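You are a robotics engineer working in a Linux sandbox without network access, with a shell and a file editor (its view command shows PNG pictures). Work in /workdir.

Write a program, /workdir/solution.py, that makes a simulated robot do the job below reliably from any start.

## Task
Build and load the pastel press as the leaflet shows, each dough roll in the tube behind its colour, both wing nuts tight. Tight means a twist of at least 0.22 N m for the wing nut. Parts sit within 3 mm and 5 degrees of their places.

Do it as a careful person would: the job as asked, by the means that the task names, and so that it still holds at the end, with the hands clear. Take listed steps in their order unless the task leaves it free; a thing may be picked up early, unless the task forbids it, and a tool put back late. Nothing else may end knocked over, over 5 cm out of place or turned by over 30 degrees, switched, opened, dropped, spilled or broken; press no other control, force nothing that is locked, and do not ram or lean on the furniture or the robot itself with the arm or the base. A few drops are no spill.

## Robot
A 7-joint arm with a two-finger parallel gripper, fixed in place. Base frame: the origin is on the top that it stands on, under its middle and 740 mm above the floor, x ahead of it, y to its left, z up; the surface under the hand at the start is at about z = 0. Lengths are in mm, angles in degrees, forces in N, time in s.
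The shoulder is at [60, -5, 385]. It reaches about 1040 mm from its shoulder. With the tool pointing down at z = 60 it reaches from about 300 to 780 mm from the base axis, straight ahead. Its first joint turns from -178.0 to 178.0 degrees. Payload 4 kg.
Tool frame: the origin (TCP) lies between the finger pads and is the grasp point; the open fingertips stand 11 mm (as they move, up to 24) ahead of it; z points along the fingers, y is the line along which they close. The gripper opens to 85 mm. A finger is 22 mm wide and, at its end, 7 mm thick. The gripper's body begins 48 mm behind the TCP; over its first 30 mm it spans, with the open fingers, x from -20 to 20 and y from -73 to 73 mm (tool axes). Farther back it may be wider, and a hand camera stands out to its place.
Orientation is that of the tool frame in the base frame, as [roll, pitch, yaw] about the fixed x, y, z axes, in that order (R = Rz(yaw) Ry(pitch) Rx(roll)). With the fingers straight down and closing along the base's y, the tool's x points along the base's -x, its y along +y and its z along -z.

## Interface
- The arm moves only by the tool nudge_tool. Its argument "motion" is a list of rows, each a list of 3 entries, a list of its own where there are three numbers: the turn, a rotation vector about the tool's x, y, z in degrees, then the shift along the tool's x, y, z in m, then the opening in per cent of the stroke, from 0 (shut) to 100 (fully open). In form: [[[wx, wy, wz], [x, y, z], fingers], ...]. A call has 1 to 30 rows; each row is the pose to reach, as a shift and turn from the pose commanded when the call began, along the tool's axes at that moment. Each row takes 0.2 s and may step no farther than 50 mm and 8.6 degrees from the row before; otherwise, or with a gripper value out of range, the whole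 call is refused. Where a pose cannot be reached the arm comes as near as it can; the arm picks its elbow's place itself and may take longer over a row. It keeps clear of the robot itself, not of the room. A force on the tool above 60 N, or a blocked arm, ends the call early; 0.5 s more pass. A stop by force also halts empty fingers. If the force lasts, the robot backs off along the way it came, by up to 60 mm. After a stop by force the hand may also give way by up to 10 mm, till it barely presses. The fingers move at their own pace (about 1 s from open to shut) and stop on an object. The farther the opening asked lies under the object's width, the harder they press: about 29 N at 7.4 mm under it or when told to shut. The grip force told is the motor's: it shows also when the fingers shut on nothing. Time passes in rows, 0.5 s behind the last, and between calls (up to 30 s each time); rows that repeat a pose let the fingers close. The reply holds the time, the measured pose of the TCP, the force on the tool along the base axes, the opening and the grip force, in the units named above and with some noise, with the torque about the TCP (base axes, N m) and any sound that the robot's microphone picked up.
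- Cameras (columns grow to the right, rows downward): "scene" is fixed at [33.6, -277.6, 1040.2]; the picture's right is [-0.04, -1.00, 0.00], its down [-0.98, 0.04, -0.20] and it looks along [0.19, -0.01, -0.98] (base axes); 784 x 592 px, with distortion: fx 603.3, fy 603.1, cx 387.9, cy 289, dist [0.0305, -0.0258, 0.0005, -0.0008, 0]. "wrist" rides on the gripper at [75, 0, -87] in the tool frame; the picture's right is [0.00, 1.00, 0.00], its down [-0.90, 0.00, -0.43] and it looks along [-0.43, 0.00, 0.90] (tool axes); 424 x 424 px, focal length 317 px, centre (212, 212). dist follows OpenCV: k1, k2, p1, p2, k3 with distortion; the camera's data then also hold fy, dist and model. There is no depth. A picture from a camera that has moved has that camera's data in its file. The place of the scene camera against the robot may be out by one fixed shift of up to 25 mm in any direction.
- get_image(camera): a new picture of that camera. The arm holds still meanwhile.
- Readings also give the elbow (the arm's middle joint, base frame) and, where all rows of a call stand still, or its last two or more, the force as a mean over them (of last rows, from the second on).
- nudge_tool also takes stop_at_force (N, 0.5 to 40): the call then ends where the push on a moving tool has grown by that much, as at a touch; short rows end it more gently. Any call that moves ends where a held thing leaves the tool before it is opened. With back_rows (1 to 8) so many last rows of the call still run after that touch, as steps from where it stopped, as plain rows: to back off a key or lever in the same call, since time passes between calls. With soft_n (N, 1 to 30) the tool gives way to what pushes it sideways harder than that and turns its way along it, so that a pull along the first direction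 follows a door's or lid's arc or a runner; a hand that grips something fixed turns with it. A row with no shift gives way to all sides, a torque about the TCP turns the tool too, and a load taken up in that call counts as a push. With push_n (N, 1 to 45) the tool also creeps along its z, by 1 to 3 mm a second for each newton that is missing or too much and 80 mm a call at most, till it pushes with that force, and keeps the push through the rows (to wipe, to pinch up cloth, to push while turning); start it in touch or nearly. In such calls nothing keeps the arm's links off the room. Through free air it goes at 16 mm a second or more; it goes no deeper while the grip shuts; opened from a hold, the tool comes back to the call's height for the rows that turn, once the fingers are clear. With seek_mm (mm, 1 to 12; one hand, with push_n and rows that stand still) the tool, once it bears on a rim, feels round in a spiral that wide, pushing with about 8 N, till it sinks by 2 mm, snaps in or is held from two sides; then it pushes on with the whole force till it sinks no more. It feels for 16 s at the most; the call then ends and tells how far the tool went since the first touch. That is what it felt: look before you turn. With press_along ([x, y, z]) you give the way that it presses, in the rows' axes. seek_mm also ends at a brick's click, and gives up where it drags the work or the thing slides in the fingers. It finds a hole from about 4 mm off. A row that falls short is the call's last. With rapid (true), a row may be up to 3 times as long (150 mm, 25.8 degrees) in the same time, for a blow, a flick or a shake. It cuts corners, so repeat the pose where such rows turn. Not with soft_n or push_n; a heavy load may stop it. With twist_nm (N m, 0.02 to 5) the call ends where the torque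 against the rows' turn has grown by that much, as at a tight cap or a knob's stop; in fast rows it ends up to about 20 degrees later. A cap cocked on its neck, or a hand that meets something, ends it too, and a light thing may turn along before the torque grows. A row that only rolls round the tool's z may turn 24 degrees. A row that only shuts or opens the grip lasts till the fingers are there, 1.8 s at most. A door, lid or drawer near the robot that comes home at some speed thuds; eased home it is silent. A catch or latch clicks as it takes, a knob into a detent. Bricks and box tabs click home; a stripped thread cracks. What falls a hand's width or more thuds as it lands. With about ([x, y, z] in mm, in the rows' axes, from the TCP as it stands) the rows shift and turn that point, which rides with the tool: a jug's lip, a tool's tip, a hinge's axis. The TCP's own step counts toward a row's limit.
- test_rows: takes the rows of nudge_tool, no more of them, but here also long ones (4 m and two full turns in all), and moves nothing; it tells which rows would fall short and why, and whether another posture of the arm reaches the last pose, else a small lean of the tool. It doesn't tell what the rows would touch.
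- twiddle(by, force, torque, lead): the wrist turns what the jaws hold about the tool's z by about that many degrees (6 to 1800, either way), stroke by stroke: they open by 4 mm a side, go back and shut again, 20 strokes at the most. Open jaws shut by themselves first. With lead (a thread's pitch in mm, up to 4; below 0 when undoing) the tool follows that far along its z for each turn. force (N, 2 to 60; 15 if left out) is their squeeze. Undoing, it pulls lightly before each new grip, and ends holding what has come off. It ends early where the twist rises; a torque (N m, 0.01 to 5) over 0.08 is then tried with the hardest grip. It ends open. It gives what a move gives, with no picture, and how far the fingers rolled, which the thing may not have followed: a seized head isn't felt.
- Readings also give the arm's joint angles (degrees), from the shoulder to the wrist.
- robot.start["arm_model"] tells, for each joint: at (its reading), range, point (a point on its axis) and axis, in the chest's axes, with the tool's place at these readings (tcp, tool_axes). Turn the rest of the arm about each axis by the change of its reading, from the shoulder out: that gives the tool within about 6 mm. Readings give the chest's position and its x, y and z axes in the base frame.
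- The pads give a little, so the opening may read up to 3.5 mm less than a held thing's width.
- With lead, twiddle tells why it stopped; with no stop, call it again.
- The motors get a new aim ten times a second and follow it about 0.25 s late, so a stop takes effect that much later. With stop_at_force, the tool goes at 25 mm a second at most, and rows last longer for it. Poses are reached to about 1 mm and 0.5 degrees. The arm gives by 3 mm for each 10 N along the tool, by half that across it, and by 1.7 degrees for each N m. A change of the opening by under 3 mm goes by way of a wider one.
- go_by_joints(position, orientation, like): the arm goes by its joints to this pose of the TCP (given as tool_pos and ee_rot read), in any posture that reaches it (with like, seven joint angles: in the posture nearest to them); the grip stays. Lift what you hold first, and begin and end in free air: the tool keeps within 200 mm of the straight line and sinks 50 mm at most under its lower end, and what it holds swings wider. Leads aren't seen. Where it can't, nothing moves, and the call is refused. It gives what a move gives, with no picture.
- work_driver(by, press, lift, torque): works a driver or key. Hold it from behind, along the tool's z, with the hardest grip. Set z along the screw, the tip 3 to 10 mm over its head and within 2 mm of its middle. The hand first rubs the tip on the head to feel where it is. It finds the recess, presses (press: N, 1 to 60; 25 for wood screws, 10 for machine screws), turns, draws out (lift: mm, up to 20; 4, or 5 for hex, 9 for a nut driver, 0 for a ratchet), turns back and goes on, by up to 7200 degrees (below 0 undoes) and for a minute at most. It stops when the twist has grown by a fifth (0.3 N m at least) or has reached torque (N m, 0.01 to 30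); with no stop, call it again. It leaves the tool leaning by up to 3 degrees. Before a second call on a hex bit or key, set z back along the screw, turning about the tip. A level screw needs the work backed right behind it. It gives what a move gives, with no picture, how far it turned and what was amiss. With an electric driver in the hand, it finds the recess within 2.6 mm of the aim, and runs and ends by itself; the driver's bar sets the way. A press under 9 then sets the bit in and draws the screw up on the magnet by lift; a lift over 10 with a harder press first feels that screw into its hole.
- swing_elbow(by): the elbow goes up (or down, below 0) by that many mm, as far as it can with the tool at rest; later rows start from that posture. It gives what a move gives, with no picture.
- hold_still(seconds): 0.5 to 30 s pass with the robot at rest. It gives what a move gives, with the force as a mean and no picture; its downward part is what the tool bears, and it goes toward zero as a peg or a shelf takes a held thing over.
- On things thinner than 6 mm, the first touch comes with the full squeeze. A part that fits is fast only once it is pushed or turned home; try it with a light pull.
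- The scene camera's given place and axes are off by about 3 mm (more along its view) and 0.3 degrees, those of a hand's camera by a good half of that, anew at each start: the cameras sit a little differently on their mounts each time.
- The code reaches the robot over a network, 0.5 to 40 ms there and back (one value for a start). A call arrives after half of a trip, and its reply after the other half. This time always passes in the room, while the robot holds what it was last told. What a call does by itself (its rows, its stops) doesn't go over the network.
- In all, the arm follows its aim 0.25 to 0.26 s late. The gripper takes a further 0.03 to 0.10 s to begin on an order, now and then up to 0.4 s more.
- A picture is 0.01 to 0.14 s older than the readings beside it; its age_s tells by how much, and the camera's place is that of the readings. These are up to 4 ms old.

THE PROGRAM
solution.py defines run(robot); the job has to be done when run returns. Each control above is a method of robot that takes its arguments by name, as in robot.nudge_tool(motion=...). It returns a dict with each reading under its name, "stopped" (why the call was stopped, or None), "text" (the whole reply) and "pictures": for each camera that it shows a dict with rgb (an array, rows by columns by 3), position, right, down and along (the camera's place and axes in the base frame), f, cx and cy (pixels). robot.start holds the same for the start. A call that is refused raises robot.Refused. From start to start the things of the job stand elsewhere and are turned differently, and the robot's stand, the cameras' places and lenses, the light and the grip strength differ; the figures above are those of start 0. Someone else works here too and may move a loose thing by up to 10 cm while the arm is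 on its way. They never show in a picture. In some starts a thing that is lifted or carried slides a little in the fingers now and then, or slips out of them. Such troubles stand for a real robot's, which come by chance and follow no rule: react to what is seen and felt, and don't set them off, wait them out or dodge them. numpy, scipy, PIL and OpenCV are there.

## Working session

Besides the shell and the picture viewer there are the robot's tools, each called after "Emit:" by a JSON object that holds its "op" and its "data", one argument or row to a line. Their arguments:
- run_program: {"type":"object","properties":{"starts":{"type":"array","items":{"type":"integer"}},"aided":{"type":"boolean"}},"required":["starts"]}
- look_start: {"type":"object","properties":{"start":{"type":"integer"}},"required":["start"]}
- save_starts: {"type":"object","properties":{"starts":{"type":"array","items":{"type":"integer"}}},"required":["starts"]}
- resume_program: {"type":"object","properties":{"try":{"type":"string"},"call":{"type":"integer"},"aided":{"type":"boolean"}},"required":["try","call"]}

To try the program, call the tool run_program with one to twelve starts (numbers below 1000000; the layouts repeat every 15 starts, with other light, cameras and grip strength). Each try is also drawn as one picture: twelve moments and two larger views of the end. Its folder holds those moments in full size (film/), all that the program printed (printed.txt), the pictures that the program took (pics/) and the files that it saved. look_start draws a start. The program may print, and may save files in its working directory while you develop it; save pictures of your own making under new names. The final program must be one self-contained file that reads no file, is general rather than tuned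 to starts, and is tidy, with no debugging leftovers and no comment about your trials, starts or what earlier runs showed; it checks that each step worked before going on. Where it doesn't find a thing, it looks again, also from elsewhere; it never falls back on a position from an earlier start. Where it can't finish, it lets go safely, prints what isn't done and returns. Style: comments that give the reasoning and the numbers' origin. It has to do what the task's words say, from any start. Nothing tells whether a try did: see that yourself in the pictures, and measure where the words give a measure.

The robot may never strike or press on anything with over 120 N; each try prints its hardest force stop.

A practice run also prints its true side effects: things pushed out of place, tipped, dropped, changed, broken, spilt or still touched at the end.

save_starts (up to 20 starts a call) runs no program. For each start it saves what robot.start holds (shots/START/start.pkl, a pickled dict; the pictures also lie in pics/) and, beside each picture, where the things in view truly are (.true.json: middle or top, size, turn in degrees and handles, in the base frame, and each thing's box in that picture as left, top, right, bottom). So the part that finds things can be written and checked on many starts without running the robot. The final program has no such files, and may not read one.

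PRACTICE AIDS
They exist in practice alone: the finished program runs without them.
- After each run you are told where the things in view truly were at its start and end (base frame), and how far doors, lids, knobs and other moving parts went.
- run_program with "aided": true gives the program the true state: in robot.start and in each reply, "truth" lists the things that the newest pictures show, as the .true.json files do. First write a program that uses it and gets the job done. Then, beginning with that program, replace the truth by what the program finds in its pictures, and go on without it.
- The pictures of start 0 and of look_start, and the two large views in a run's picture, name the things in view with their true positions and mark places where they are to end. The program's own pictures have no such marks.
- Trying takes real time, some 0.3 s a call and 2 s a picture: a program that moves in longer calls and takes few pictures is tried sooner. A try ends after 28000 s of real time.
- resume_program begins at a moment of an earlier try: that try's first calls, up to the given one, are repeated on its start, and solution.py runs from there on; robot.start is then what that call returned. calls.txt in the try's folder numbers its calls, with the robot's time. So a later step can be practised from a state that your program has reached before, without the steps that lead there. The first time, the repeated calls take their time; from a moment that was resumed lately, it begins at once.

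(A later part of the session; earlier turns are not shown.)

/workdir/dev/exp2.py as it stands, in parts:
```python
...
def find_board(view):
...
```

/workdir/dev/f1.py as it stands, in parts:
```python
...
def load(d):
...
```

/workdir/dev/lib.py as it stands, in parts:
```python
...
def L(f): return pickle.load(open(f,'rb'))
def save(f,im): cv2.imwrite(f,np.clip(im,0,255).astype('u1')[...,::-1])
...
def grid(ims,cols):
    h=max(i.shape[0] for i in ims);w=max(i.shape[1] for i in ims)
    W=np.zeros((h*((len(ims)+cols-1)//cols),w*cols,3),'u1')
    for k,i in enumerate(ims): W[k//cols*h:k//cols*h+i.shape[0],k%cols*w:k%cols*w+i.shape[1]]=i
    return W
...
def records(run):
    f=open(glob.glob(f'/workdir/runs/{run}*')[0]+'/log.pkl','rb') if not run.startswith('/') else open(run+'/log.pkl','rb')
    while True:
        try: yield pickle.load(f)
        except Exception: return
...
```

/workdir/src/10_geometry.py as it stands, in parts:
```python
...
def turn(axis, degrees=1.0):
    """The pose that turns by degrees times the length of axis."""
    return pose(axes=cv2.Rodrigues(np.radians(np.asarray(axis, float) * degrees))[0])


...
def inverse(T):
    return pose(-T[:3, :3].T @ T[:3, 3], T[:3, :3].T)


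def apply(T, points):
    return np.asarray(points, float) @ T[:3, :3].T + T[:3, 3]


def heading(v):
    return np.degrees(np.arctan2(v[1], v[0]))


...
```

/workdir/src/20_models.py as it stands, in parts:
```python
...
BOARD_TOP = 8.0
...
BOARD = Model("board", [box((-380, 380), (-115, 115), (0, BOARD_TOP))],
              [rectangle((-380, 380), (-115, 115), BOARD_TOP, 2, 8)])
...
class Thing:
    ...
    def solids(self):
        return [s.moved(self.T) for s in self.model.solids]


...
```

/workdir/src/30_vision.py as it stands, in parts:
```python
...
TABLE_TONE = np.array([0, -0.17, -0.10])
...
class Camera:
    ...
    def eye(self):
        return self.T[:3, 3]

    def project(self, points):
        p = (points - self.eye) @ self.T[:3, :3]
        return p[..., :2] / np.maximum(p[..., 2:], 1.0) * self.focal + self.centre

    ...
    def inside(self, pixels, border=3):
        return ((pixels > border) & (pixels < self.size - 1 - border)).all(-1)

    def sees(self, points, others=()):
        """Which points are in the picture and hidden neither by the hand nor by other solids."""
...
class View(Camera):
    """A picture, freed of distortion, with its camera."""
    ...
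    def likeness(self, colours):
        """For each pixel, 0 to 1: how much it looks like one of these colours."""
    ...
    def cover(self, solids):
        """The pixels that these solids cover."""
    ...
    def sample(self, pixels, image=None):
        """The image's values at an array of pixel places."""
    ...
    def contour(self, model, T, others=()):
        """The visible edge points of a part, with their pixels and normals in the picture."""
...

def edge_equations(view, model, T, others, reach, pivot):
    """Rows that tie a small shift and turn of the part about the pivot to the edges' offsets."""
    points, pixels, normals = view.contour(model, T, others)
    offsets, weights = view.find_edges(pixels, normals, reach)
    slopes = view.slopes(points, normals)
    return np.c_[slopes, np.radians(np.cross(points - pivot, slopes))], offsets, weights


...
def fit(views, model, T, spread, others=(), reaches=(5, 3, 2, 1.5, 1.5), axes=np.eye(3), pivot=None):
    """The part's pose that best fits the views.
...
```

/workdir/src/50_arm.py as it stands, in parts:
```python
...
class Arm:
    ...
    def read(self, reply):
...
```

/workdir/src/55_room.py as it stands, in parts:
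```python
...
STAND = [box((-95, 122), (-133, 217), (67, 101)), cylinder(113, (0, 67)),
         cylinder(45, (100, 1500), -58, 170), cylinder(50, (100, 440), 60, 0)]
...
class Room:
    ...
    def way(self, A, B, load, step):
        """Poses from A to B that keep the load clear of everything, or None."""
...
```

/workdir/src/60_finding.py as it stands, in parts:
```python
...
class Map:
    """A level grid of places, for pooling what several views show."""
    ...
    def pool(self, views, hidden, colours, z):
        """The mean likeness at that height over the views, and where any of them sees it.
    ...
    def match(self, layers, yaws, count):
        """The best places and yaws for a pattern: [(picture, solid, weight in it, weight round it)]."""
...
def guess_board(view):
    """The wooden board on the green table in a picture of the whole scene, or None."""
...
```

```bash
cd /workdir; cat src/60_finding.py; cat dev/lib.py dev/f1.py dev/exp2.py dev/log.py dev/build.sh dev/f1all.sh
```

```text
# ---------------------------------------------------------------------------
# Finding: colours tell where a part may be, and its edges tell whether it is.
# ---------------------------------------------------------------------------

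COLOURS = {RACK: ("rack",), BASE: ("green",), SLAB: ("white",), BLOCK: ("walnut",), BAR: ("steel",),
           TUBE: ("brass",), ROLL: DOUGH, RAM: ("black",), NUT: ("steel",)}
LABEL = box((-80, 80), (-9.5, 9.5), (-1, 1))    # the strip with the colour chips


def stance(model, rotation):
    """The pose in which the part, turned like that, rests on z = 0 with its middle over the origin."""
    T = rotation @ pose(-model.middle)
    return shift(0, 0, -apply(T, model.surface)[:, 2].min()) @ T


# The ways a part can rest, each with the turn about the vertical after which it looks the same.
# A ram lies on its head's rim and its stem's end, 3.5 mm lower over 26 mm: 7.7 degrees.
STANCES = {model: [(stance(model, np.eye(4)), 0 if model.is_round else 180)] for model in COLOURS}
STANCES[TUBE].append((stance(TUBE, turn(Y, 90)), 180))
STANCES[ROLL].append((stance(ROLL, turn(Y, 90)), 180))
STANCES[RAM] += [(stance(RAM, turn(Y, 180)), 0), (stance(RAM, turn(Y, 82.3)), 360)]


def colours_of(thing):
    return (thing.colour,) if thing.colour else COLOURS[thing.model]


class Map:
    """A level grid of places, for pooling what several views show."""

    def __init__(self, T, x, y, step):
        self.T, self.step = T, step
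        u, v = np.meshgrid(np.arange(*x, step), np.arange(*y, step))
        self.places = apply(T, np.dstack([u, v, 0 * u]))

    def cells(self, points):
        """Row and column of the places nearest to the points."""
        corner = apply(inverse(self.T), self.places[0, 0])
        return np.round((apply(inverse(self.T), points) - corner)[..., 1::-1] / self.step).astype(int)

    def holds(self, point):
        cell = self.cells(point)
        return (cell >= 0).all() and (cell < self.places.shape[:2]).all()

    def pool(self, views, hidden, colours, z):
        """The mean likeness at that height over the views, and where any of them sees it.

        Views agree on a place only if it is in the thing, so this is about its cross-section.
        """
        total, count = np.zeros((2,) + self.places.shape[:2], np.float32)
        for view, mask in zip(views, hidden):
            pixels = view.project(self.places + z * Z)
            seen = view.inside(pixels) & (view.sample(pixels, mask) == 0)
            total += seen * view.sample(pixels, view.likeness(colours))
            count += seen
        return total / np.maximum(count, 1), count > 0

    def match(self, layers, yaws, count):
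        """The best places and yaws for a pattern: [(picture, solid, weight in it, weight round it)]."""
        reach = int((max(np.linalg.norm(s.T[:2, 3]) + np.hypot(*s.half[:2]) for _, s, _, _ in layers) + 15) / self.step)
        u, v = np.meshgrid(*[np.arange(-reach, reach + 1) * self.step] * 2)
        scores = []
        for yaw in yaws:
            score = 0
            for picture, solid, inside, around in layers:
                grid = apply(turn(Z, -yaw), np.dstack([u, v, 0 * u])) + solid.T[2, 3] * Z
                distance = solid.distance(grid)
                inner, ring = distance < 0, (distance > 3) & (distance < 15)
                kernel = inside * inner / inner.sum() + around * ring / ring.sum()
                score += cv2.filter2D(picture, -1, kernel.astype(np.float32), borderType=cv2.BORDER_CONSTANT)
            scores.append(score)
        best, turned = np.max(scores, 0), np.argmax(scores, 0)
        peaks = np.argwhere((best == ndimage.maximum_filter(best, int(20 / self.step) | 1)) & (best > 0.15))
        peaks = sorted(map(tuple, peaks), key=lambda i: -best[i])[:count]
        return [flat_pose(*self.places[i][:2], 0, heading(self.T[:3, 0]) + yaws[turned[i]]) for i in peaks]


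def guess_board(view):
    """The wooden board on the green table in a picture of the whole scene, or None."""
    grid = Map(np.eye(4), (-700, 1100), (-1000, 1000), 8)
    pixels = view.project(grid.places + BOARD_TOP * Z)
    _, red, blue = np.moveaxis(view.sample(pixels, view.tone), 2, 0)
    # Wood is redder than the table, but not as gaudy as the cloths.
    wood = np.where((red < 0.3) & (blue > -0.6), np.clip(red / 0.08, -1, 1), -0.5) * view.inside(pixels)
    # The floor is of wood too, so the green round the board counts more than the board.
    for T in grid.match([(wood.astype(np.float32), BOARD.solids[0], 1, -1.2)], range(0, 180, 2), 1):
        T = fit([view], BOARD, T, (15, 15, 0.01, 0.01, 0.01, 2), reaches=(12, 8, 5, 3, 2, 1.5))
        if support([view], BOARD, T)[0] > 0.5:
            # Its y is to point away from the robot, to the leaflets.
            return T if apply(inverse(T), (0, 0, 0))[1] < 0 else T @ turn(Z, 180)
    return None


def colour_match(views, thing, others):
    """How well the part's colour fills its outline and stays within it, up to 1."""
    fill, spill = [], []
    for view in views:
        own = view.cover(thing.solids())
        if own.any():
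            free = cv2.dilate(view.cover(view.hand + others), np.ones((3, 3))) == 0
            likeness = view.likeness(colours_of(thing))
            fill.append(likeness[free & (cv2.erode(own, np.ones((3, 3))) > 0)])
            ring = cv2.dilate(own, np.ones((13, 13))) > cv2.dilate(own, np.ones((5, 5)))
            spill.append(likeness[free & ring])
    if not fill:
        return 0.0
    fill, spill = (np.concatenate(part).sum() / (sum(map(len, part)) + 10) for part in (fill, spill))
    # The base is the table's colour, and the rack nearly the board's.
    return fill - (0 if thing.model in (BASE, RACK) else spill)


class Finder:
    """Finds parts in views, given what is known of the room."""

    def __init__(self, room):
        self.room = room

    def others(self, thing):
        return STAND + self.room.solids(thing, self.room.board, self.room.rack)

    def facing(self, views, thing):
        """The views that show some of the thing."""
        points = apply(thing.T, thing.model.surface[::7])
        return [v for v in views if v.sees(points, STAND).mean() > 0.25]

    def underside(self, thing):
        """The thing's lowest points, and the levels of what lies under them."""
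        points = apply(thing.T, thing.model.surface)
        if thing.model.radius > 40:
            low = points[thing.model.surface[:, 2] < 0.5]
        else:
            low = points[points[:, 2] < points[:, 2].min() + 1.5]
        return low, np.full(len(low), BOARD_TOP) if self.room.in_rack(thing) else self.room.levels(low, thing)

    def rested(self, thing):
        """The thing's pose set on what lies under it, and how far from that it may be."""
        low, levels = self.underside(thing)
        if thing.model.radius > 40 and (np.ptp(levels) > 1 or thing.model is BASE):
            return thing.T, (6, 6, 3, 4, 4, 6)
        rest = min((rest for rest, _ in STANCES[thing.model]), key=lambda R: abs(R[2, 2] - thing.T[2, 2]))
        along = thing.T @ inverse(rest)
        T = flat_pose(*thing.middle[:2], np.median(levels), heading(along[:3, 0])) @ rest
        # Only a lying part can well bridge two levels.
        bridging = np.ptp(levels) > 1 and abs(T[2, 2]) < 0.5
        return T, (6, 6, 3, 8, 8, 10) if bridging else (6, 6, 0.4, 0.3, 0.3, 10)

    def leanings(self, model, seed):
        """The poses in which a long part may rest there: flat, or tipped over an edge under it."""
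        low, levels = self.underside(Thing(model, seed))
        low = np.c_[low[:, :2] - seed[:2, 3], np.ones(len(low))]
        downhill = unit(-(levels - levels.mean()) @ low[:, :2])
        poses = []
        # Its underside is the plane over all these levels that is lowest at its weight, which is
        # tried 8 mm to either side as its place is not sure yet.
        for weight in (-8 * downhill, 8 * downhill):
            gx, gy, z = optimize.linprog([*weight, 1], -low, -levels, bounds=[(-0.5, 0.5)] * 2 + [(0, 99)]).x
            T = pose((*seed[:2, 3], z)) @ turn(np.degrees(np.arctan([gy, -gx, 0]))) @ pose(axes=seed[:3, :3])
            if not poses or np.abs(T - poses[0]).max() > 0.05:
                poses.append(T)
        return poses

    def refine(self, views, thing, reaches=(5, 3, 2, 1.5, 1.5)):
        """Fits the thing to the views; gives how well it then matches them, up to 1."""
        others = self.others(thing)
        for stage in (reaches[:-2], reaches[-2:]):
            T, spread = self.rested(thing)
            thing.T = fit(views, thing.model, T, spread, others + self.room.rack_top(thing), stage)
        return self.score(views, thing)

    def score(self, views, thing):
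        others = self.others(thing)
        edges = support(views, thing.model, thing.T, others + self.room.rack_top(thing))[0]
        return edges * np.sqrt(max(colour_match(views, thing, others), 0))

    def seeds(self, views, model, colours, grid, count):
        """Rough level poses where these colours lie in the model's shape."""
        hidden = [cv2.dilate(v.cover(v.hand + self.others(None)), np.ones((5, 5))) for v in views]
        if model is BASE:
            label, chips = (grid.pool(views, hidden, c, PLATE_TOP + 5)[0] for c in (DOUGH, DOUGH[:3]))
            labels = grid.match([(label, LABEL, 0.6, -0.6), (chips, LABEL, 1, -1.5)], range(0, 180, 3), count)
            return [T @ turn(Z, flip) @ shift(0, -CHIP_Y, 0) for T in labels for flip in (0, 180)]
        if model is RACK:
            # In warm light its wood is much like the board's, but its row of tubes stands out.
            wood, brass = grid.pool(views, hidden, colours, 18)[0], grid.pool(views, hidden, ("brass",), 40)[0]
            row = box((-89, 89), RACK_ROWS["tube"] + np.array([-11, 11]), (-1, 1))
            return grid.match([(wood, RACK.solids[0], 1, -1), (brass, row, 2, -3)], range(0, 360, 3), count)
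        if model.radius > 40:
            picture = grid.pool(views, hidden, colours, model.size[2])[0]
            return grid.match([(picture, model.solids[0], 1, -1)], range(0, 180, 3), count)
        # Whichever way a small part rests on the table, board or rack, one of these heights cuts it.
        picture = np.maximum(*(grid.pool(views, hidden, colours, z)[0] for z in (12, 28)))
        spots = grid.match([(picture, cylinder(9, (-1, 1)), 1, -1.3)], [0], count)
        if self.room.rack and model in (TUBE, ROLL):
            holes = [self.room.rack.T @ shift(x, RACK_ROWS[model.name], -BOARD_TOP) for x in RACK_COLUMNS]
            spots += [T for T in holes if grid.holds(T[:3, 3])]
        return spots

    def centred(self, views, model, colours, seed, rest, period):
        """The pose near the seed at which a small part, resting like that, is fullest of its colour."""
        offsets = np.array([(x, y, 0) for x in range(-14, 15, 2) for y in range(-14, 15, 2)])
        start = self.rested(Thing(model, seed @ rest))[0]
        hand = [cv2.dilate(v.cover(v.hand + self.others(None)), np.ones((3, 3))) for v in views]
        maps = [np.where(mask, 0.3, v.likeness(colours)).astype(np.float32) for v, mask in zip(views, hand)]
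        best = -1, start
        for yaw in range(0, period or 1, 12):
            T = moved_about(start, seed[:3, 3], np.r_[0, 0, 0, 0, 0, yaw])
            points = apply(T, model.surface[::len(model.surface) // 50 + 1]) + offsets[:, None]
            fill = sum(v.sample(v.project(points), m).mean(1) for v, m in zip(views, maps))
            if fill.max() > best[0]:
                best = fill.max(), pose(offsets[fill.argmax()]) @ T
        return best[1]

    def candidates(self, views, model, colour, grid, count):
        """Things of that model and colour as the views show them, with their scores, the best first."""
        colours, found = colours_of(Thing(model, None, colour)), []
        for seed in self.seeds(views, model, colours, grid, count):
            showing = self.facing(views, Thing(model, seed))
            if not showing:
                continue
            if model.radius > 40:
                poses = self.leanings(model, seed)
            else:
                poses = [self.centred(showing, model, colours, seed, *stance) for stance in STANCES[model]]
            things = [Thing(model, T, colour) for T in poses]
            tried = [(self.refine(showing, thing, (7, 5, 3, 2, 1.5, 1.5)), thing) for thing in things]
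            found += sorted(tried, key=lambda entry: -entry[0])[:1]
        return sorted(found, key=lambda entry: -entry[0])
import glob,pickle,sys
for f in sorted(glob.glob('/workdir/src/[0-9]*.py')): exec(compile(open(f).read(),f,'exec'))
np.set_printoptions(precision=2,suppress=True,linewidth=200)
def L(f): return pickle.load(open(f,'rb'))
def save(f,im): cv2.imwrite(f,np.clip(im,0,255).astype('u1')[...,::-1])
def draw(v,things,s=2,others=(),crop=None,label=None):
    im=cv2.resize(np.clip(v.rgb,0,255).astype('u1'),None,fx=s,fy=s,interpolation=cv2.INTER_CUBIC)
    allp=[]
    for t in things:
        ot=[q for u in things if u is not t for q in u.solids()]+list(others)
        P,px,n=v.contour(t.model,t.T,ot)
        if not len(P): continue
        allp.append(px)
        o,w=v.find_edges(px,n,1.5)
        for p,oo,ww in zip(px,o,w):
            q=np.round((p+0.5)*s-0.5).astype(int)
            c=(0,255,0) if ww>0 and abs(oo)<0.5 else ((255,255,0) if ww>0 and abs(oo)<1.2 else (255,0,0))
            im[q[1]:q[1]+1+(s>2),q[0]:q[0]+1+(s>2)]=c
    if crop:
        c=v.project(things[0].middle)*s; h=crop*s//2
        im=np.pad(im,((h*2,h*2),(h*2,h*2),(0,0)))
        c=np.clip(c,-h,424*s+h).astype(int)+2*h
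        im=im[c[1]-h:c[1]+h,c[0]-h:c[0]+h].copy()
    if label: cv2.putText(im,label,(3,12),0,0.45,(255,0,255))
    return im
def grid(ims,cols):
    h=max(i.shape[0] for i in ims);w=max(i.shape[1] for i in ims)
    W=np.zeros((h*((len(ims)+cols-1)//cols),w*cols,3),'u1')
    for k,i in enumerate(ims): W[k//cols*h:k//cols*h+i.shape[0],k%cols*w:k%cols*w+i.shape[1]]=i
    return W
def desc(T): return '%s yaw %.2f tilt %s'%(T[:3,3],heading(T[:3,0]),np.degrees(T[:2,2]))
def records(run):
    f=open(glob.glob(f'/workdir/runs/{run}*')[0]+'/log.pkl','rb') if not run.startswith('/') else open(run+'/log.pkl','rb')
    while True:
        try: yield pickle.load(f)
        except Exception: return
def reading(r): return pose(r['tool_pos'],Rotation.from_euler('xyz',r['ee_rot'],degrees=True).as_matrix())
import sys; sys.path.insert(0,'/workdir/dev')
from lib import *
import time
def load(d):
    recs=list(records('/workdir/'+d)); st=recs[0][3]
    views=[View(r['pictures']['wrist']) for n,name,kw,r in recs if name=='get_image' and 'wrist' in r['pictures']]
    for v in views: v.hand=hand_in_view(v.tool,85)
    t=np.vstack([v.tone[(v.tone[...,1]<-0.08)&(np.abs(v.tone[...,2]+0.1)<0.2)] for v in views]); cast=(np.median(t,0)-TABLE_TONE)*(0,1,1)
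    for v in views: v.tone-=cast.astype('f4')
    truth=list(st['truth'])
    for r in recs:
        for t in r[3].get('truth',[]):
            if 'nut' in t['name'] and not any(u['centre']==t['centre'] for u in truth): truth.append(t)
    return st,views,truth
if __name__=='__main__':
  for d in sorted(glob.glob('runs/00[89]_*'),key=lambda d:d[-2:]):
    if len(sys.argv)>1 and d[-2:] not in sys.argv[1:]: continue
    st,views,truth=load(d); t0=time.time()
    room=Room(None); B=guess_board(View(st['pictures']['scene'])); sc=0
    B=fit(views,BOARD,B,(25,25,0.01,0.01,0.01,1),STAND,reaches=(25,15,8,4,2,1.5))
    room.set_board(B); f=Finder(room); grid_=Map(B,(-620,620),(-400,250),3)
    out=f'{d[-2:]} board {support(views,BOARD,B,STAND)[0]:.2f}'
    for model,col,n in [(m,None,n) for m,n in ((BASE,1),(RACK,1),(BLOCK,1),(BAR,1),(SLAB,1),(TUBE,4))]+[(ROLL,c,1) for c in DOUGH]+[(RAM,None,4),(NUT,None,2)]:
        c=f.candidates(views,model,col,grid_,n+3); out+=f' |{(col or model.name)[:3]}'
        k=0
        for s,t in c:
            if any(np.linalg.norm(t.middle-u.middle)<14 and u.model is model for u in room.things): continue
            tr=[u for u in truth if model.name in u['name']]
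            e=min([np.linalg.norm(t.middle-u['centre']) for u in tr]+[99])
            if k<n:
                room.things.append(t)
                if model is RACK: room.rack=t
                out+=f' {s*100:.0f}'+(f'!{e:.0f}' if e>3.5 and tr else '')+({0:'L',-1:'I'}.get(round(t.T[2,2]),''))
            elif k==n: out+=f' ({s*100:.0f})'
            k+=1
    print(out,f'{time.time()-t0:.0f}s',flush=True)
    if len(sys.argv)>1: save('v/a.png',grid([draw(v,room.things,1.5 and 2,STAND) for v in views],3))
def level_picture(view, z, middle, half, step):
    ticks = np.arange(-half, half + step / 2, step)
    places = np.stack(np.broadcast_arrays(middle[0] + ticks[None], middle[1] + ticks[:, None], z), -1)
    pixels = view.project(places)
    return places, view.sample(pixels), view.inside(pixels)
def find_board(view):
    step=8
    places, rgb, seen = level_picture(view, BOARD_TOP, (200,0), 1000, step)
    warm = np.clip((rgb[...,0]-rgb[...,1])/(rgb.sum(2)+30)/0.03,-1,1)*seen
    ticks=np.arange(-60,61)*step
    u,v=np.meshgrid(ticks,ticks)
    best=(-9,None)
    for yaw in range(0,180,2):
        p=apply(turn(Z,-yaw),np.stack([u,v,0*u],-1))
        out=(np.abs(p[...,:2])-BOARD.size[:2]/2).max(-1)
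        inner,ring=(out<0)&(out>-50),(out>0)&(out<40)
        k=(inner/inner.sum()-1.5*ring/ring.sum()).astype(np.float32)
        sc=cv2.filter2D(warm,-1,k,borderType=cv2.BORDER_CONSTANT)
        i=np.unravel_index(sc.argmax(),sc.shape)
        if sc[i]>best[0]: best=(sc[i],flat_pose(*places[i][:2],0,yaw))
    T=fit([view],BOARD,best[1],(15,15,0.01,0.01,0.01,2),reaches=(8,5,3,2,1.5))
    return T if apply(inverse(T),(0,0,0))[1]<0 else T@turn(Z,180)
def view_pose(arm,room,target,distance):
    load=Load(STROKE); opts=[]
    now=arm.kinematics.joints(arm.aim)
    for lean in (0,12,24,36):
        for az in range(0,360,30) if lean else [0]:
            for roll in range(0,360,30):
                T=pose(target)@turn(Z,az)@turn(Y,lean)@shift(0,0,distance)@turn(Z,roll)@turn(X,180)@inverse(MOUNT)
                if arm.kinematics.slack(T)>5:
                    opts.append((lean+0.05*np.abs(arm.kinematics.joints(T)-now).max(),T))
    for c,T in sorted(opts,key=lambda o:o[0]):
        if room.free([T],load,20): return T
def run(robot):
    arm=Arm(robot); room=Room(arm.kinematics)
    B=find_board(View(robot.start['pictures']['scene']))
    room.fixed.append(box((-1200,1200),(0,330),(-250,0)).moved(B@shift(0,160,0)@turn(X,55)))
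    for x,y in ((300,30),(0,30),(-300,30),(-300,-150),(0,-150),(300,-150)):
        if STAND[0].distance(apply(B,(x,y,85)))<20: continue
        T=view_pose(arm,room,apply(B,(x,y,0)),390)
        if T is None: print('no view',x,y); continue
        w=room.way(arm.aim,T,Load(STROKE),45)
        ok=arm.follow(w)
        print(ok,np.round(difference(T,arm.T)[0],1),end='')
        arm.picture()
    arm.picture('scene')


# ---- development only ----
import pickle as _pickle, time as _time
np.set_printoptions(precision=2,suppress=True,linewidth=200)
class _Log:
    def __init__(s,r):
        s._r=r; s.start=r.start; s.Refused=r.Refused; s.n=0; s.f=open('log.pkl','wb'); s.txt=open('log.txt','w')
        s._put('start',{},r.start)
    def _put(s,name,kw,rep):
        _pickle.dump((s.n,name,kw,rep),s.f); s.f.flush()
        k={a:b for a,b in kw.items() if a!='motion'}
        if 'motion' in kw: k['rows']=len(kw['motion']); m=kw['motion'][-1]; k['last']=[np.round(m[0],1).tolist(),np.round(np.array(m[1])*1000,2).tolist(),round(m[2],1)]
        t=' | '.join(l for l in rep['text'].split('\n') if not l.startswith(('chest','elbow','joints allow')))
        print(s.n,name,k,'=>',t,file=s.txt,flush=True)
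    def __getattr__(s,name):
        f=getattr(s._r,name)
        def g(**kw):
            try: rep=f(**kw)
            except s.Refused as e:
                print(s.n,name,'REFUSED',e,file=s.txt,flush=True); s.n+=1; raise
            s.n+=1; s._put(name,kw,rep); return rep
        return g
_run=run
def run(robot):
    _run(_Log(robot))
#!/bin/bash
# build.sh [extra dev files]: solution.py from src, with the logger when extras are given
cd /workdir; cat src/[0-9]*.py "$@" > solution.py; python3 -m py_compile solution.py
cd /workdir; export OMP_NUM_THREADS=1 OPENBLAS_NUM_THREADS=1; (python3 dev/f1.py 15 16 17 18 19 20 21 22 > /tmp/a.txt 2>&1 &  python3 dev/f1.py 23 24 25 26 27 28 29 > /tmp/b.txt 2>&1; wait); cat /tmp/a.txt /tmp/b.txt
```

View /workdir/start0/pics/000_scene.png

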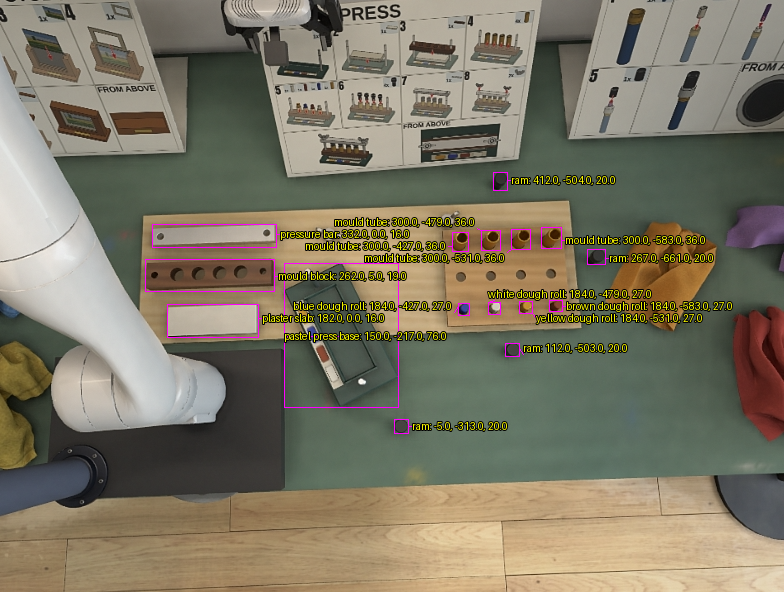

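```bash
cd /workdir; ls; ls runs/004_start2 v; python3 - <<'E'
import sys; sys.path.insert(0,'dev')
from f1 import *
st,views,truth=load('runs/008_start15')
for t in truth: print(t)
E
```

```text
__pycache__
dev
pics
runs
shots
solution.py
src
start0
v
runs/004_start2:
bar.pkl
bar2.pkl
base_a.pkl
base_b.pkl
base_c.pkl
base_top.pkl
block.pkl
block2.pkl
calls.txt
dough.pkl
dough2.pkl
film
film.png
nut.pkl
nut2.pkl
pics
printed.txt
rack.pkl
rack2.pkl
ram.pkl
ram2.pkl
sc.pkl
solution.py
stud.pkl
stud2.pkl
tube.pkl
tube2.pkl

v:
a.png
b.png
c.png
c0.png
c1.png
d.png
l0.png
l1.png
l2.png
m0.png
m1.png
m2.png
m3.png
w.png
{'name': 'pastel press base', 'centre': [150.0, -217.0, 76.0], 'size': [220.0, 110.0, 140.0], 'yaw': -156.0, 'tilt': 2, 'foot_top_z': [2.0, 150.0]}
{'name': 'plaster slab', 'centre': [182.0, 0.0, 16.0], 'size': [150.0, 50.0, 16.0], 'yaw': -90.0, 'tilt': 0, 'foot_top_z': [8.0, 24.0]}
{'name': 'mould block', 'centre': [262.0, 5.0, 19.0], 'size': [212.0, 44.0, 22.0], 'yaw': -90.0, 'tilt': 0, 'foot_top_z': [8.0, 30.0]}
{'name': 'pressure bar', 'centre': [332.0, 0.0, 16.0], 'size': [212.0, 30.0, 16.0], 'yaw': -90.0, 'tilt': 0, 'foot_top_z': [8.0, 24.0]}
{'name': 'mould tube', 'centre': [300.0, -427.0, 36.0], 'size': [22.0, 22.0, 55.0], 'yaw': -90.0, 'tilt': 0, 'foot_top_z': [8.0, 63.0]}
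{'name': 'yellow dough roll', 'centre': [184.0, -531.0, 27.0], 'size': [15.0, 15.0, 38.0], 'yaw': -90.0, 'tilt': 0, 'foot_top_z': [8.0, 46.0]}
{'name': 'ram', 'centre': [-5.0, -313.0, 20.0], 'size': [22.0, 22.0, 40.0], 'yaw': 93.0, 'tilt': 0, 'foot_top_z': [0.0, 40.0]}
{'name': 'mould tube', 'centre': [300.0, -479.0, 36.0], 'size': [22.0, 22.0, 55.0], 'yaw': -90.0, 'tilt': 0, 'foot_top_z': [8.0, 63.0]}
{'name': 'blue dough roll', 'centre': [184.0, -427.0, 27.0], 'size': [15.0, 15.0, 38.0], 'yaw': -90.0, 'tilt': 0, 'foot_top_z': [8.0, 46.0]}
{'name': 'ram', 'centre': [112.0, -503.0, 20.0], 'size': [22.0, 22.0, 40.0], 'yaw': -40.0, 'tilt': 0, 'foot_top_z': [0.0, 40.0]}
{'name': 'mould tube', 'centre': [300.0, -531.0, 36.0], 'size': [22.0, 22.0, 55.0], 'yaw': -90.0, 'tilt': 0, 'foot_top_z': [8.0, 63.0]}
{'name': 'brown dough roll', 'centre': [184.0, -583.0, 27.0], 'size': [15.0, 15.0, 38.0], 'yaw': -90.0, 'tilt': 0, 'foot_top_z': [8.0, 46.0]}
{'name': 'ram', 'centre': [412.0, -504.0, 20.0], 'size': [22.0, 22.0, 40.0], 'yaw': -103.0, 'tilt': 0, 'foot_top_z': [0.0, 40.0]}
{'name': 'mould tube', 'centre': [300.0, -583.0, 36.0], 'size': [22.0, 22.0, 55.0], 'yaw': -90.0, 'tilt': 0, 'foot_top_z': [8.0, 63.0]}
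{'name': 'white dough roll', 'centre': [184.0, -479.0, 27.0], 'size': [15.0, 15.0, 38.0], 'yaw': -90.0, 'tilt': 0, 'foot_top_z': [8.0, 46.0]}
{'name': 'ram', 'centre': [267.0, -661.0, 20.0], 'size': [22.0, 22.0, 40.0], 'yaw': -126.0, 'tilt': 0, 'foot_top_z': [0.0, 40.0]}
```

```bash
cd /workdir; python3 - <<'E'
import sys; sys.path.insert(0,'dev')
from lib import *
ims=[]
for n in ('nut','nut2','stud','stud2'):
    r=L(f'runs/004_start2/{n}.pkl')
    p=r['pictures']['wrist'] if 'pictures' in r else r
    v=View(p); print(n,v.eye,v.T[:3,2], [ (t['name'],t['centre'],t['yaw'],t['foot_top_z']) for t in r.get('truth',[]) if 'nut' in t['name']])
    ims.append(cv2.resize(v.rgb[92:332,92:332].astype('u1'),None,fx=2.5,fy=2.5,interpolation=cv2.INTER_CUBIC))
save('v/a.png',grid(ims,2))
E
```

```text
nut [431.2  31.1 263. ] [-0.  0. -1.] []
nut2 [340.1 -60.8 214.9] [ 0.45  0.45 -0.77] []
stud [ 415.  -208.3  293.8] [ 0.3   0.3  -0.91] []
stud2 [ 366.4 -256.   237.4] [ 0.58  0.58 -0.57] []
```

View /workdir/v/a.png

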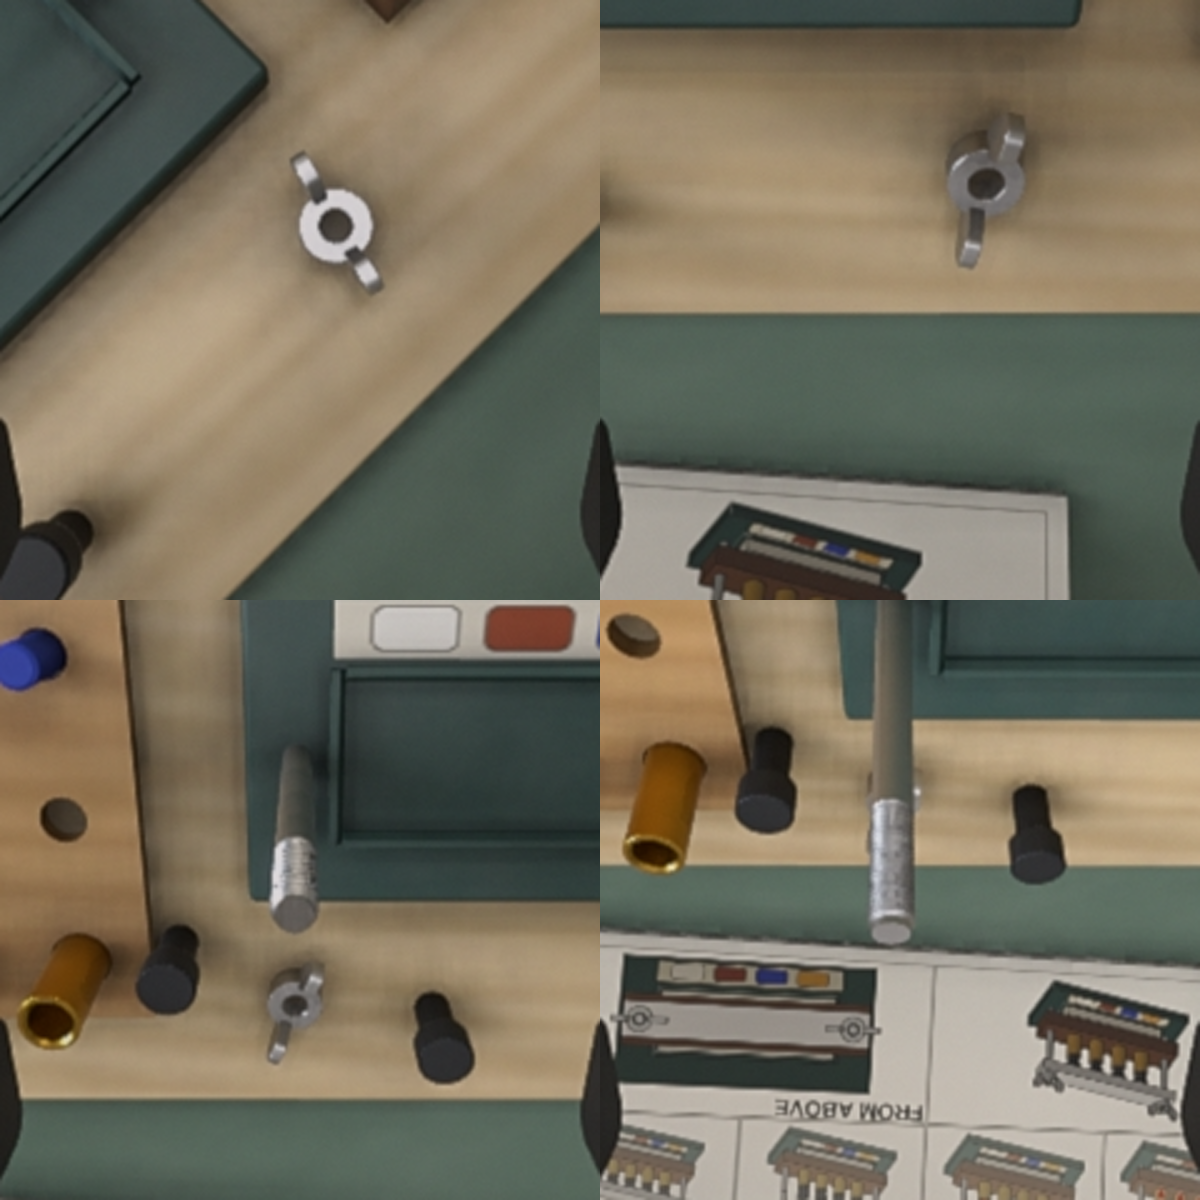

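```bash
cd /workdir; python3 - <<'E'
import re
p='src/30_vision.py'; s=open(p).read()
s=s.replace('''def edge_equations(''','''def colour_cast(views):
    """The tint that the camera and the light add, judged by the table: the greenest large area."""
    tones = np.vstack([view.tone[::4, ::4].reshape(-1, 3) for view in views])
    tones = tones[(tones[:, 0] > 3.6) & (np.abs(tones[:, 2] - TABLE_TONE[2]) < 0.35)]
    table = np.percentile(tones[:, 1], 12)
    for _ in range(3):
        near = tones[np.abs(tones[:, 1] - table) < 0.05]
        table = np.median(near[:, 1])
    return ((np.median(near, 0) - TABLE_TONE) * (0, 1, 1)).astype(np.float32)


def edge_equations(''')
open(p,'w').write(s)
p='src/60_finding.py'; s=open(p).read()
a=s.index('def guess_board'); b=s.index('def colour_match')
s=s[:a]+'''def guess_board(view):
    """The wooden board on the green table in a picture of the whole scene, or None."""
    view.tone -= colour_cast([view])
    grid = Map(np.eye(4), (-700, 1100), (-1000, 1000), 8)
    wood, green = (grid.pool([view], [view.cover(STAND)], colours, BOARD_TOP)[0]
                   for colours in (("board", "rack", "walnut"), ("green",)))
    # The floor is of wood too, but has no green round it. What the arm hides counts neither way.
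    found = []
    for T in grid.match([(wood, BOARD.solids[0], 0.7, -1), (green, BOARD.solids[0], -0.3, 0.5)], range(0, 180, 2), 6):
        T = fit([view], BOARD, T, (15, 15, 0.01, 0.01, 0.01, 2), STAND, (12, 8, 5, 3, 2, 1.5))
        points, _ = BOARD.contour(apply(inverse(T), view.eye))
        inner, outer = (view.project(apply(T, points * (1 + s / 380, 1 + s / 115, 1))) for s in (-8, 8))
        border = view.sample(inner, view.likeness(("board", "rack"))) * view.sample(outer, view.likeness(("green",)))
        found.append(((border * view.inside(outer)).mean(), T))
    share, T = max(found, key=lambda entry: entry[0], default=(0, None))
    if share < 0.25:
        return None
    # Its y is to point away from the robot, to the leaflets.
    return T if apply(inverse(T), (0, 0, 0))[1] < 0 else T @ turn(Z, 180)


'''+s[b:]
open(p,'w').write(s)
E
cat > dev/b2.py <<'E'
import sys; sys.path.insert(0,'/workdir/dev')
from f1 import *
import lib
src=open('/workdir/src/60_finding.py').read()
src=src[src.index('def guess_board'):src.index('def colour_match')].replace('    if share < 0.25','    print(np.round([f[0] for f in found],2),end=" ")\n    if share < 0.25')
exec(src)
sts=[(i,L(f'shots/{i}/start.pkl')) for i in range(15)]+[(int(d[-2:]),next(records('/workdir/'+d))[3]) for d in sorted(glob.glob('runs/00[89]_*'),key=lambda d:d[-2:])]
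for i,st in sorted(sts,key=lambda e:(e[0]%15,e[0])):
    v=View(st['pictures']['scene']); c=colour_cast([v]); print(i,c[1:],colour_cast([View(st['pictures']['wrist'])])[1:],end=' '); B=guess_board(v); print(None if B is None else (B[:2,3].round(),round(heading(B[:3,0]),1)))
E
python3 dev/b2.py
```

```text
0 [ 0.03 -0.05] [ 0.02 -0.06] [0.88 0.67 0.67 0.6  0.54 0.41] (array([ 273., -236.]), np.float64(-90.2))
15 [0.01 0.04] [-0.    0.05] [0.74 0.57 0.56 0.51 0.5  0.48] (array([ 284., -242.]), np.float64(-90.1))
1 [ 0.08 -0.04] [ 0.06 -0.04] [0.77 0.62 0.31 0.57 0.55 0.5 ] (array([439., -53.]), np.float64(-45.0))
16 [0.02 0.01] [0.   0.02] [0.91 0.68 0.61 0.54 0.58 0.55] (array([406., -64.]), np.float64(-44.8))
2 [-0.04  0.01] [ 0.01 -0.  ] [0.87 0.67 0.22 0.62 0.15 0.29] (array([429., -82.]), np.float64(-44.9))
17 [0.04 0.01] [0.02 0.04] [0.83 0.66 0.6  0.55 0.51 0.48] (array([416., -71.]), np.float64(-44.8))
3 [-0.01  0.02] [-0.02  0.01] [0.74 0.55 0.47 0.45 0.51 0.55] (array([343., 271.]), np.float64(-0.4))
18 [-0.03 -0.01] [-0.01  0.  ] [0.84 0.66 0.64 0.54 0.57 0.53] (array([336., 271.]), np.float64(-0.0))
4 [-0.04  0.01] [-0.04  0.02] [0.64 0.64 0.46 0.4  0.35 0.39] (array([ 284., -326.]), np.float64(-90.7))
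19 [0.   0.01] [-0.03  0.03] [0.84 0.59 0.62 0.5  0.46 0.45] (array([ 292., -324.]), np.float64(-90.7))
5 [-0.02  0.04] [0.03 0.03] [0.75 0.57 0.54 0.48 0.43 0.39] (array([432., -48.]), np.float64(-45.0))
20 [ 0.03 -0.01] [0.01 0.02] [0.8  0.59 0.56 0.53 0.49 0.46] (array([441., -75.]), np.float64(-45.0))
6 [ 0.07 -0.11] [ 0.05 -0.07] [0.72 0.56 0.51 0.48 0.52 0.45] (array([337., 263.]), np.float64(0.2))
21 [-0.07  0.07] [-0.    0.06] [0.65 0.42 0.5  0.35 0.36 0.33] (array([345., 279.]), np.float64(0.2))
7 [ 0.03 -0.03] [ 0.04 -0.05] [0.74 0.61 0.6  0.55 0.21 0.49] (array([356., 247.]), np.float64(0.0))
22 [-0.01 -0.04] [ 0.03 -0.03] [0.8  0.65 0.43 0.5  0.4  0.38] (array([361., 253.]), np.float64(0.1))
8 [ 0.02 -0.01] [ 0.03 -0.02] [0.9  0.66 0.55 0.5  0.38 0.55] (array([ 436., -260.]), np.float64(-180.0))
23 [ 0.13 -0.09] [ 0.03 -0.06] [0.85 0.62 0.69 0.58 0.6  0.62] (array([ 439., -258.]), np.float64(-179.9))
9 [-0.   -0.01] [-0.02 -0.01] [0.9  0.73 0.72 0.57 0.5  0.55] (array([244., 458.]), np.float64(-90.0))
24 [ 0.03 -0.07] [ 0.03 -0.06] [0.91 0.68 0.66 0.65 0.63 0.6 ] (array([278., 444.]), np.float64(-90.0))
10 [-0.01  0.04] [0.   0.02] [0.78 0.59 0.57 0.57 0.34 0.34] (array([325., 268.]), np.float64(-2.1))
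25 [ 0.03 -0.  ] [-0.02  0.  ] [0.76 0.76 0.54 0.5  0.45 0.42] (array([341., 280.]), np.float64(-2.4))
11 [ 0.03 -0.03] [ 0.05 -0.05] [0.67 0.51 0.48 0.47 0.46 0.43] (array([ 247., -344.]), np.float64(-89.7))
26 [ 0.09 -0.09] [ 0.06 -0.1 ] [0.78 0.57 0.53 0.49 0.49 0.45] (array([ 264., -363.]), np.float64(-90.1))
12 [-0.01 -0.02] [-0.02 -0.01] [0.63 0.51 0.51 0.43 0.16 0.13] (array([285., 270.]), np.float64(0.1))
27 [ 0.02 -0.02] [ 0.06 -0.03] [0.69 0.69 0.54 0.53 0.54 0.53] (array([292., 256.]), np.float64(0.0))
13 [-0.07  0.03] [ 0.02 -0.03] [0.86 0.62 0.43 0.35 0.46 0.46] (array([ 243., -351.]), np.float64(-89.5))
28 [ 0.01 -0.01] [-0.03  0.02] [0.67 0.45 0.47 0.47 0.47 0.42] (array([ 273., -330.]), np.float64(-89.4))
14 [-0.03  0.04] [-0.    0.03] [0.72 0.57 0.55 0.52 0.63 0.53] (array([412., -21.]), np.float64(-45.1))
29 [-0.04  0.01] [-0.02 -0.  ] [0.35 0.59 0.38 0.42 0.46 0.22] (array([389., -40.]), np.float64(-45.1))
```

```bash
cd /workdir; python3 - <<'E'
p='src/60_finding.py'; s=open(p).read()
a=s.index('def guess_board'); b=s.index('def colour_match')
s=s[:a]+'''def find_board(views):
    """The pose of the wooden board on the green table, or None."""
    grid = Map(np.eye(4), (-700, 1100), (-1000, 1000), 8)
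    hidden = [view.cover(view.hand + STAND) for view in views]
    wood, green = (grid.pool(views, hidden, colours, BOARD_TOP)[0] for colours in (WOODS, ("green",)))
    found = []
    # The floor is of wood too, but has no green round it. What is hidden counts neither way.
    for T in grid.match([(wood, BOARD.solids[0], 0.7, -1), (green, BOARD.solids[0], -0.3, 0.5)], range(0, 180, 2), 5):
        T = fit(views, BOARD, T, (15, 15, 0.01, 0.01, 0.01, 2), STAND, (12, 8, 5, 3, 2, 1.5))
        inner, outer = (apply(T, BOARD.points * (1 + s / 380, 1 + s / 115, 1)) for s in (-8, 8))
        borders = [v.sample(v.project(inner), v.likeness(WOODS)) * v.sample(v.project(outer), v.likeness(("green",)))
                   * v.sees(outer) for v in views]
        found.append((np.max(borders, 0).mean(), T))
    share, T = max(found, key=lambda entry: entry[0], default=(0, None))
    if share < 0.4:
        return None
    # Its y is to point away from the robot, to the leaflets.
    return T if apply(inverse(T), (0, 0, 0))[1] < 0 else T @ turn(Z, 180)


'''+s[b:]
s=s.replace('''LABEL = box''','''WOODS = ("board", "rack", "walnut")
LABEL = box''')
open(p,'w').write(s)
p='dev/f1.py'; s=open(p).read()
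s=s.replace('''    t=np.vstack([v.tone[(v.tone[...,1]<-0.08)&(np.abs(v.tone[...,2]+0.1)<0.2)] for v in views]); cast=(np.median(t,0)-TABLE_TONE)*(0,1,1)
''','''    cast=colour_cast(views)
''')
s=s.replace('''B=guess_board(View(st['pictures']['scene'])); sc=0
    B=fit(views,BOARD,B,(25,25,0.01,0.01,0.01,1),STAND,reaches=(25,15,8,4,2,1.5))''','''B=find_board(views)''')
open(p,'w').write(s)
E
bash dev/f1all.sh; OMP_NUM_THREADS=1 python3 dev/f1.py 15
```

```text
15 board 0.81 |bas 70 (31) |rac 80 (18) |blo 77 (22) |bar 87 (38) |sla 87 (33) |tub 79 74 73 68 (15) |yel 60 (34) |blu 64 (9) |bro 69 (12) |whi 49 (31) |ram 78 77 77 72 (20) |win 64 61 (18) 28s
16 board 0.79 |bas 75 (42) |rac 83 (22) |blo 60 (18) |bar 75 (27) |sla 79 (12) |tub 76 75 72 71 (38) |yel 70 (26) |blu 75 (12) |bro 71 (7) |whi 68 (38) |ram 80 77 76 62 (14) |win 65 61 (24) 24s
17 board 0.72 |bas 74 (37) |rac 78 (22) |blo 65 (26) |bar 87!4 (37) |sla 79 (40) |tub 83 79 70 69 (17) |yel 66 (7) |blu 67 (8) |bro 69 (8) |whi 44 (25) |ram 76 70 67 62 (31) |win 66 64 (31) 31s
18 board 0.79 |bas 70!6 (43) |rac 83 (20) |blo 56 (15) |bar 89 (24) |sla 81 (33) |tub 75 74 72 71 (14) |yel 66 (13) |blu 70 (10) |bro 64 (3) |whi 63 (22) |ram 74 72 71 55 (14) |win 65 21!99 (16) 28s
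19 board 0.82 |bas 74 (27) |rac 83 (18) |blo 70 (22) |bar 94 (33) |sla 89 (49) |tub 81 79 77 69 (34) |yel 62 (18) |blu 66 (10) |bro 70 (7) |whi 46 (29) |ram 73 63 58 50 (19) |win 74 67 (6) 28s
20 board 0.76 |bas 83 (45) |rac 85 (18) |blo 79 (20) |bar 91 (24) |sla 67 (34) |tub 80 75 74 73 (13) |yel 68 (10) |blu 69 (9) |bro 73 (12) |whi 57 (36) |ram 74 74 73 72I (14) |win 70 66 (11) 28s
21 board 0.78 |bas 81 (28) |rac 85 (21) |blo 70 (21) |bar 87 (18) |sla 91 (36) |tub 77 77 76 76 (13) |yel 71 (17) |blu 75 (17) |bro 80 (12) |whi 71 (28) |ram 77 75 68L 68 (11) |win 68 61!99 (10) 28s
22 board 0.82 |bas 74!4 (39) |rac 79 (20) |blo 71 (18) |bar 82 (17) |sla 88 (31) |tub 73 71 70 70 (11) |yel 64 (8) |blu 59 (9) |bro 58 (7) |whi 57 (20) |ram 72 70 68 59L (15) |win 59 56 (11) 28s
23 board 0.78 |bas 69 (24) |rac 69 (19) |blo 72 (16) |bar 82 (24) |sla 91 (30) |tub 67 67 64 63 (36) |yel 58 (25) |blu 69 (8) |bro 59 (8) |whi 46 (32) |ram 60 59 59 47 (6) |win 62 51 (14) 27s
24 board 0.89 |bas 79 (38) |rac 86 (22) |blo 68 (24) |bar 84 (26) |sla 81 (44) |tub 76 75 70 66 (13) |yel 67 (32) |blu 70 (13) |bro 70 (12) |whi 59 (53) |ram 69 69 67 63L (26) |win 77 24 (21) 25s
25 board 0.75 |bas 78 (37) |rac 81 (18) |blo 69 (21) |bar 89 (24) |sla 75 (36) |tub 72 72 70 66 (21) |yel 66 (21) |blu 58 (8) |bro 66 (4) |whi 58 (29) |ram 71 71 68 62I (13) |win 69!84 18!99 (13) 25s
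26 board 0.82 |bas 67 (29) |rac 80 (16) |blo 75 (25) |bar 94!4 (33) |sla 65 (38) |tub 78 71 69 47 (9) |yel 52 (15) |blu 62 (6) |bro 69 (7) |whi 50 (39) |ram 74 70 65 58!4 (12) |win 73 67 (12) 26s
27 board 0.78 |bas 71 (39) |rac 82 (19) |blo 76 (22) |bar 78 (22) |sla 88 (33) |tub 77 74 69 69 (14) |yel 62 (22) |blu 73 (10) |bro 64 (5) |whi 57 (20) |ram 77 62 58 50 (10) |win 66 24 (16) 26s
28 board 0.72 |bas 62!7 (26) |rac 79 (16) |blo 74 (20) |bar 96!6 (25) |sla 78 (42) |tub 72!4 70 64 58 (14) |yel 50!4 (21) |blu 37 (9) |bro 51 (7) |whi 33 (32) |ram 63 58 58 56 (42) |win 64!99 63 (26) 26s
29 board 0.70 |bas 84!4 (31) |rac 87 (19) |blo 56 (9) |bar 76 (35) |sla 65 (40) |tub 78 76 76 69 (14) |yel 71 (30) |blu 74 (0) |bro 65 (0) |whi 54 (44) |ram 76 74 74 67 (9) |win 64 24!99 (13) 29s
15 board 0.81 |bas 70 (31) |rac 80 (18) |blo 77 (22) |bar 87 (38) |sla 87 (33) |tub 79 74 73 68 (15) |yel 60 (34) |blu 64 (9) |bro 69 (12) |whi 49 (31) |ram 78 77 77 72 (20) |win 64 61 (18) 33s
```

```bash
cd /workdir; cat > dev/f6.py <<'E'
import sys; sys.path.insert(0,'/workdir/dev')
from f1 import *
ims=[]
for n in (18,24,25,27,29):
    d=glob.glob(f'runs/00[89]_start{n}')[0]
    st,views,truth=load(d); B=find_board(views)
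    print(n,[apply(inverse(B),t['centre']).round() for t in truth if 'nut' in t['name']])
    g=Map(B,(-100,420),(-160,200),0.8)
    for v in views[:1]+views[1:2]:
        px=v.project(g.places+12*Z); ims.append((v.sample(px,v.rgb)*v.inside(px)[...,None])[::-1].astype('u1'))
save('v/a.png',grid(ims,2)[::2,::2] if 0 else cv2.resize(grid(ims,2),None,fx=.75,fy=.75,interpolation=cv2.INTER_AREA))
E
python3 dev/f6.py
```

```text
18 [array([-107.,   51.,   20.])]
24 []
25 [array([53., 76., 20.])]
27 []
29 [array([-50.,  63.,  20.]), array([138.,  43.,  20.])]
```

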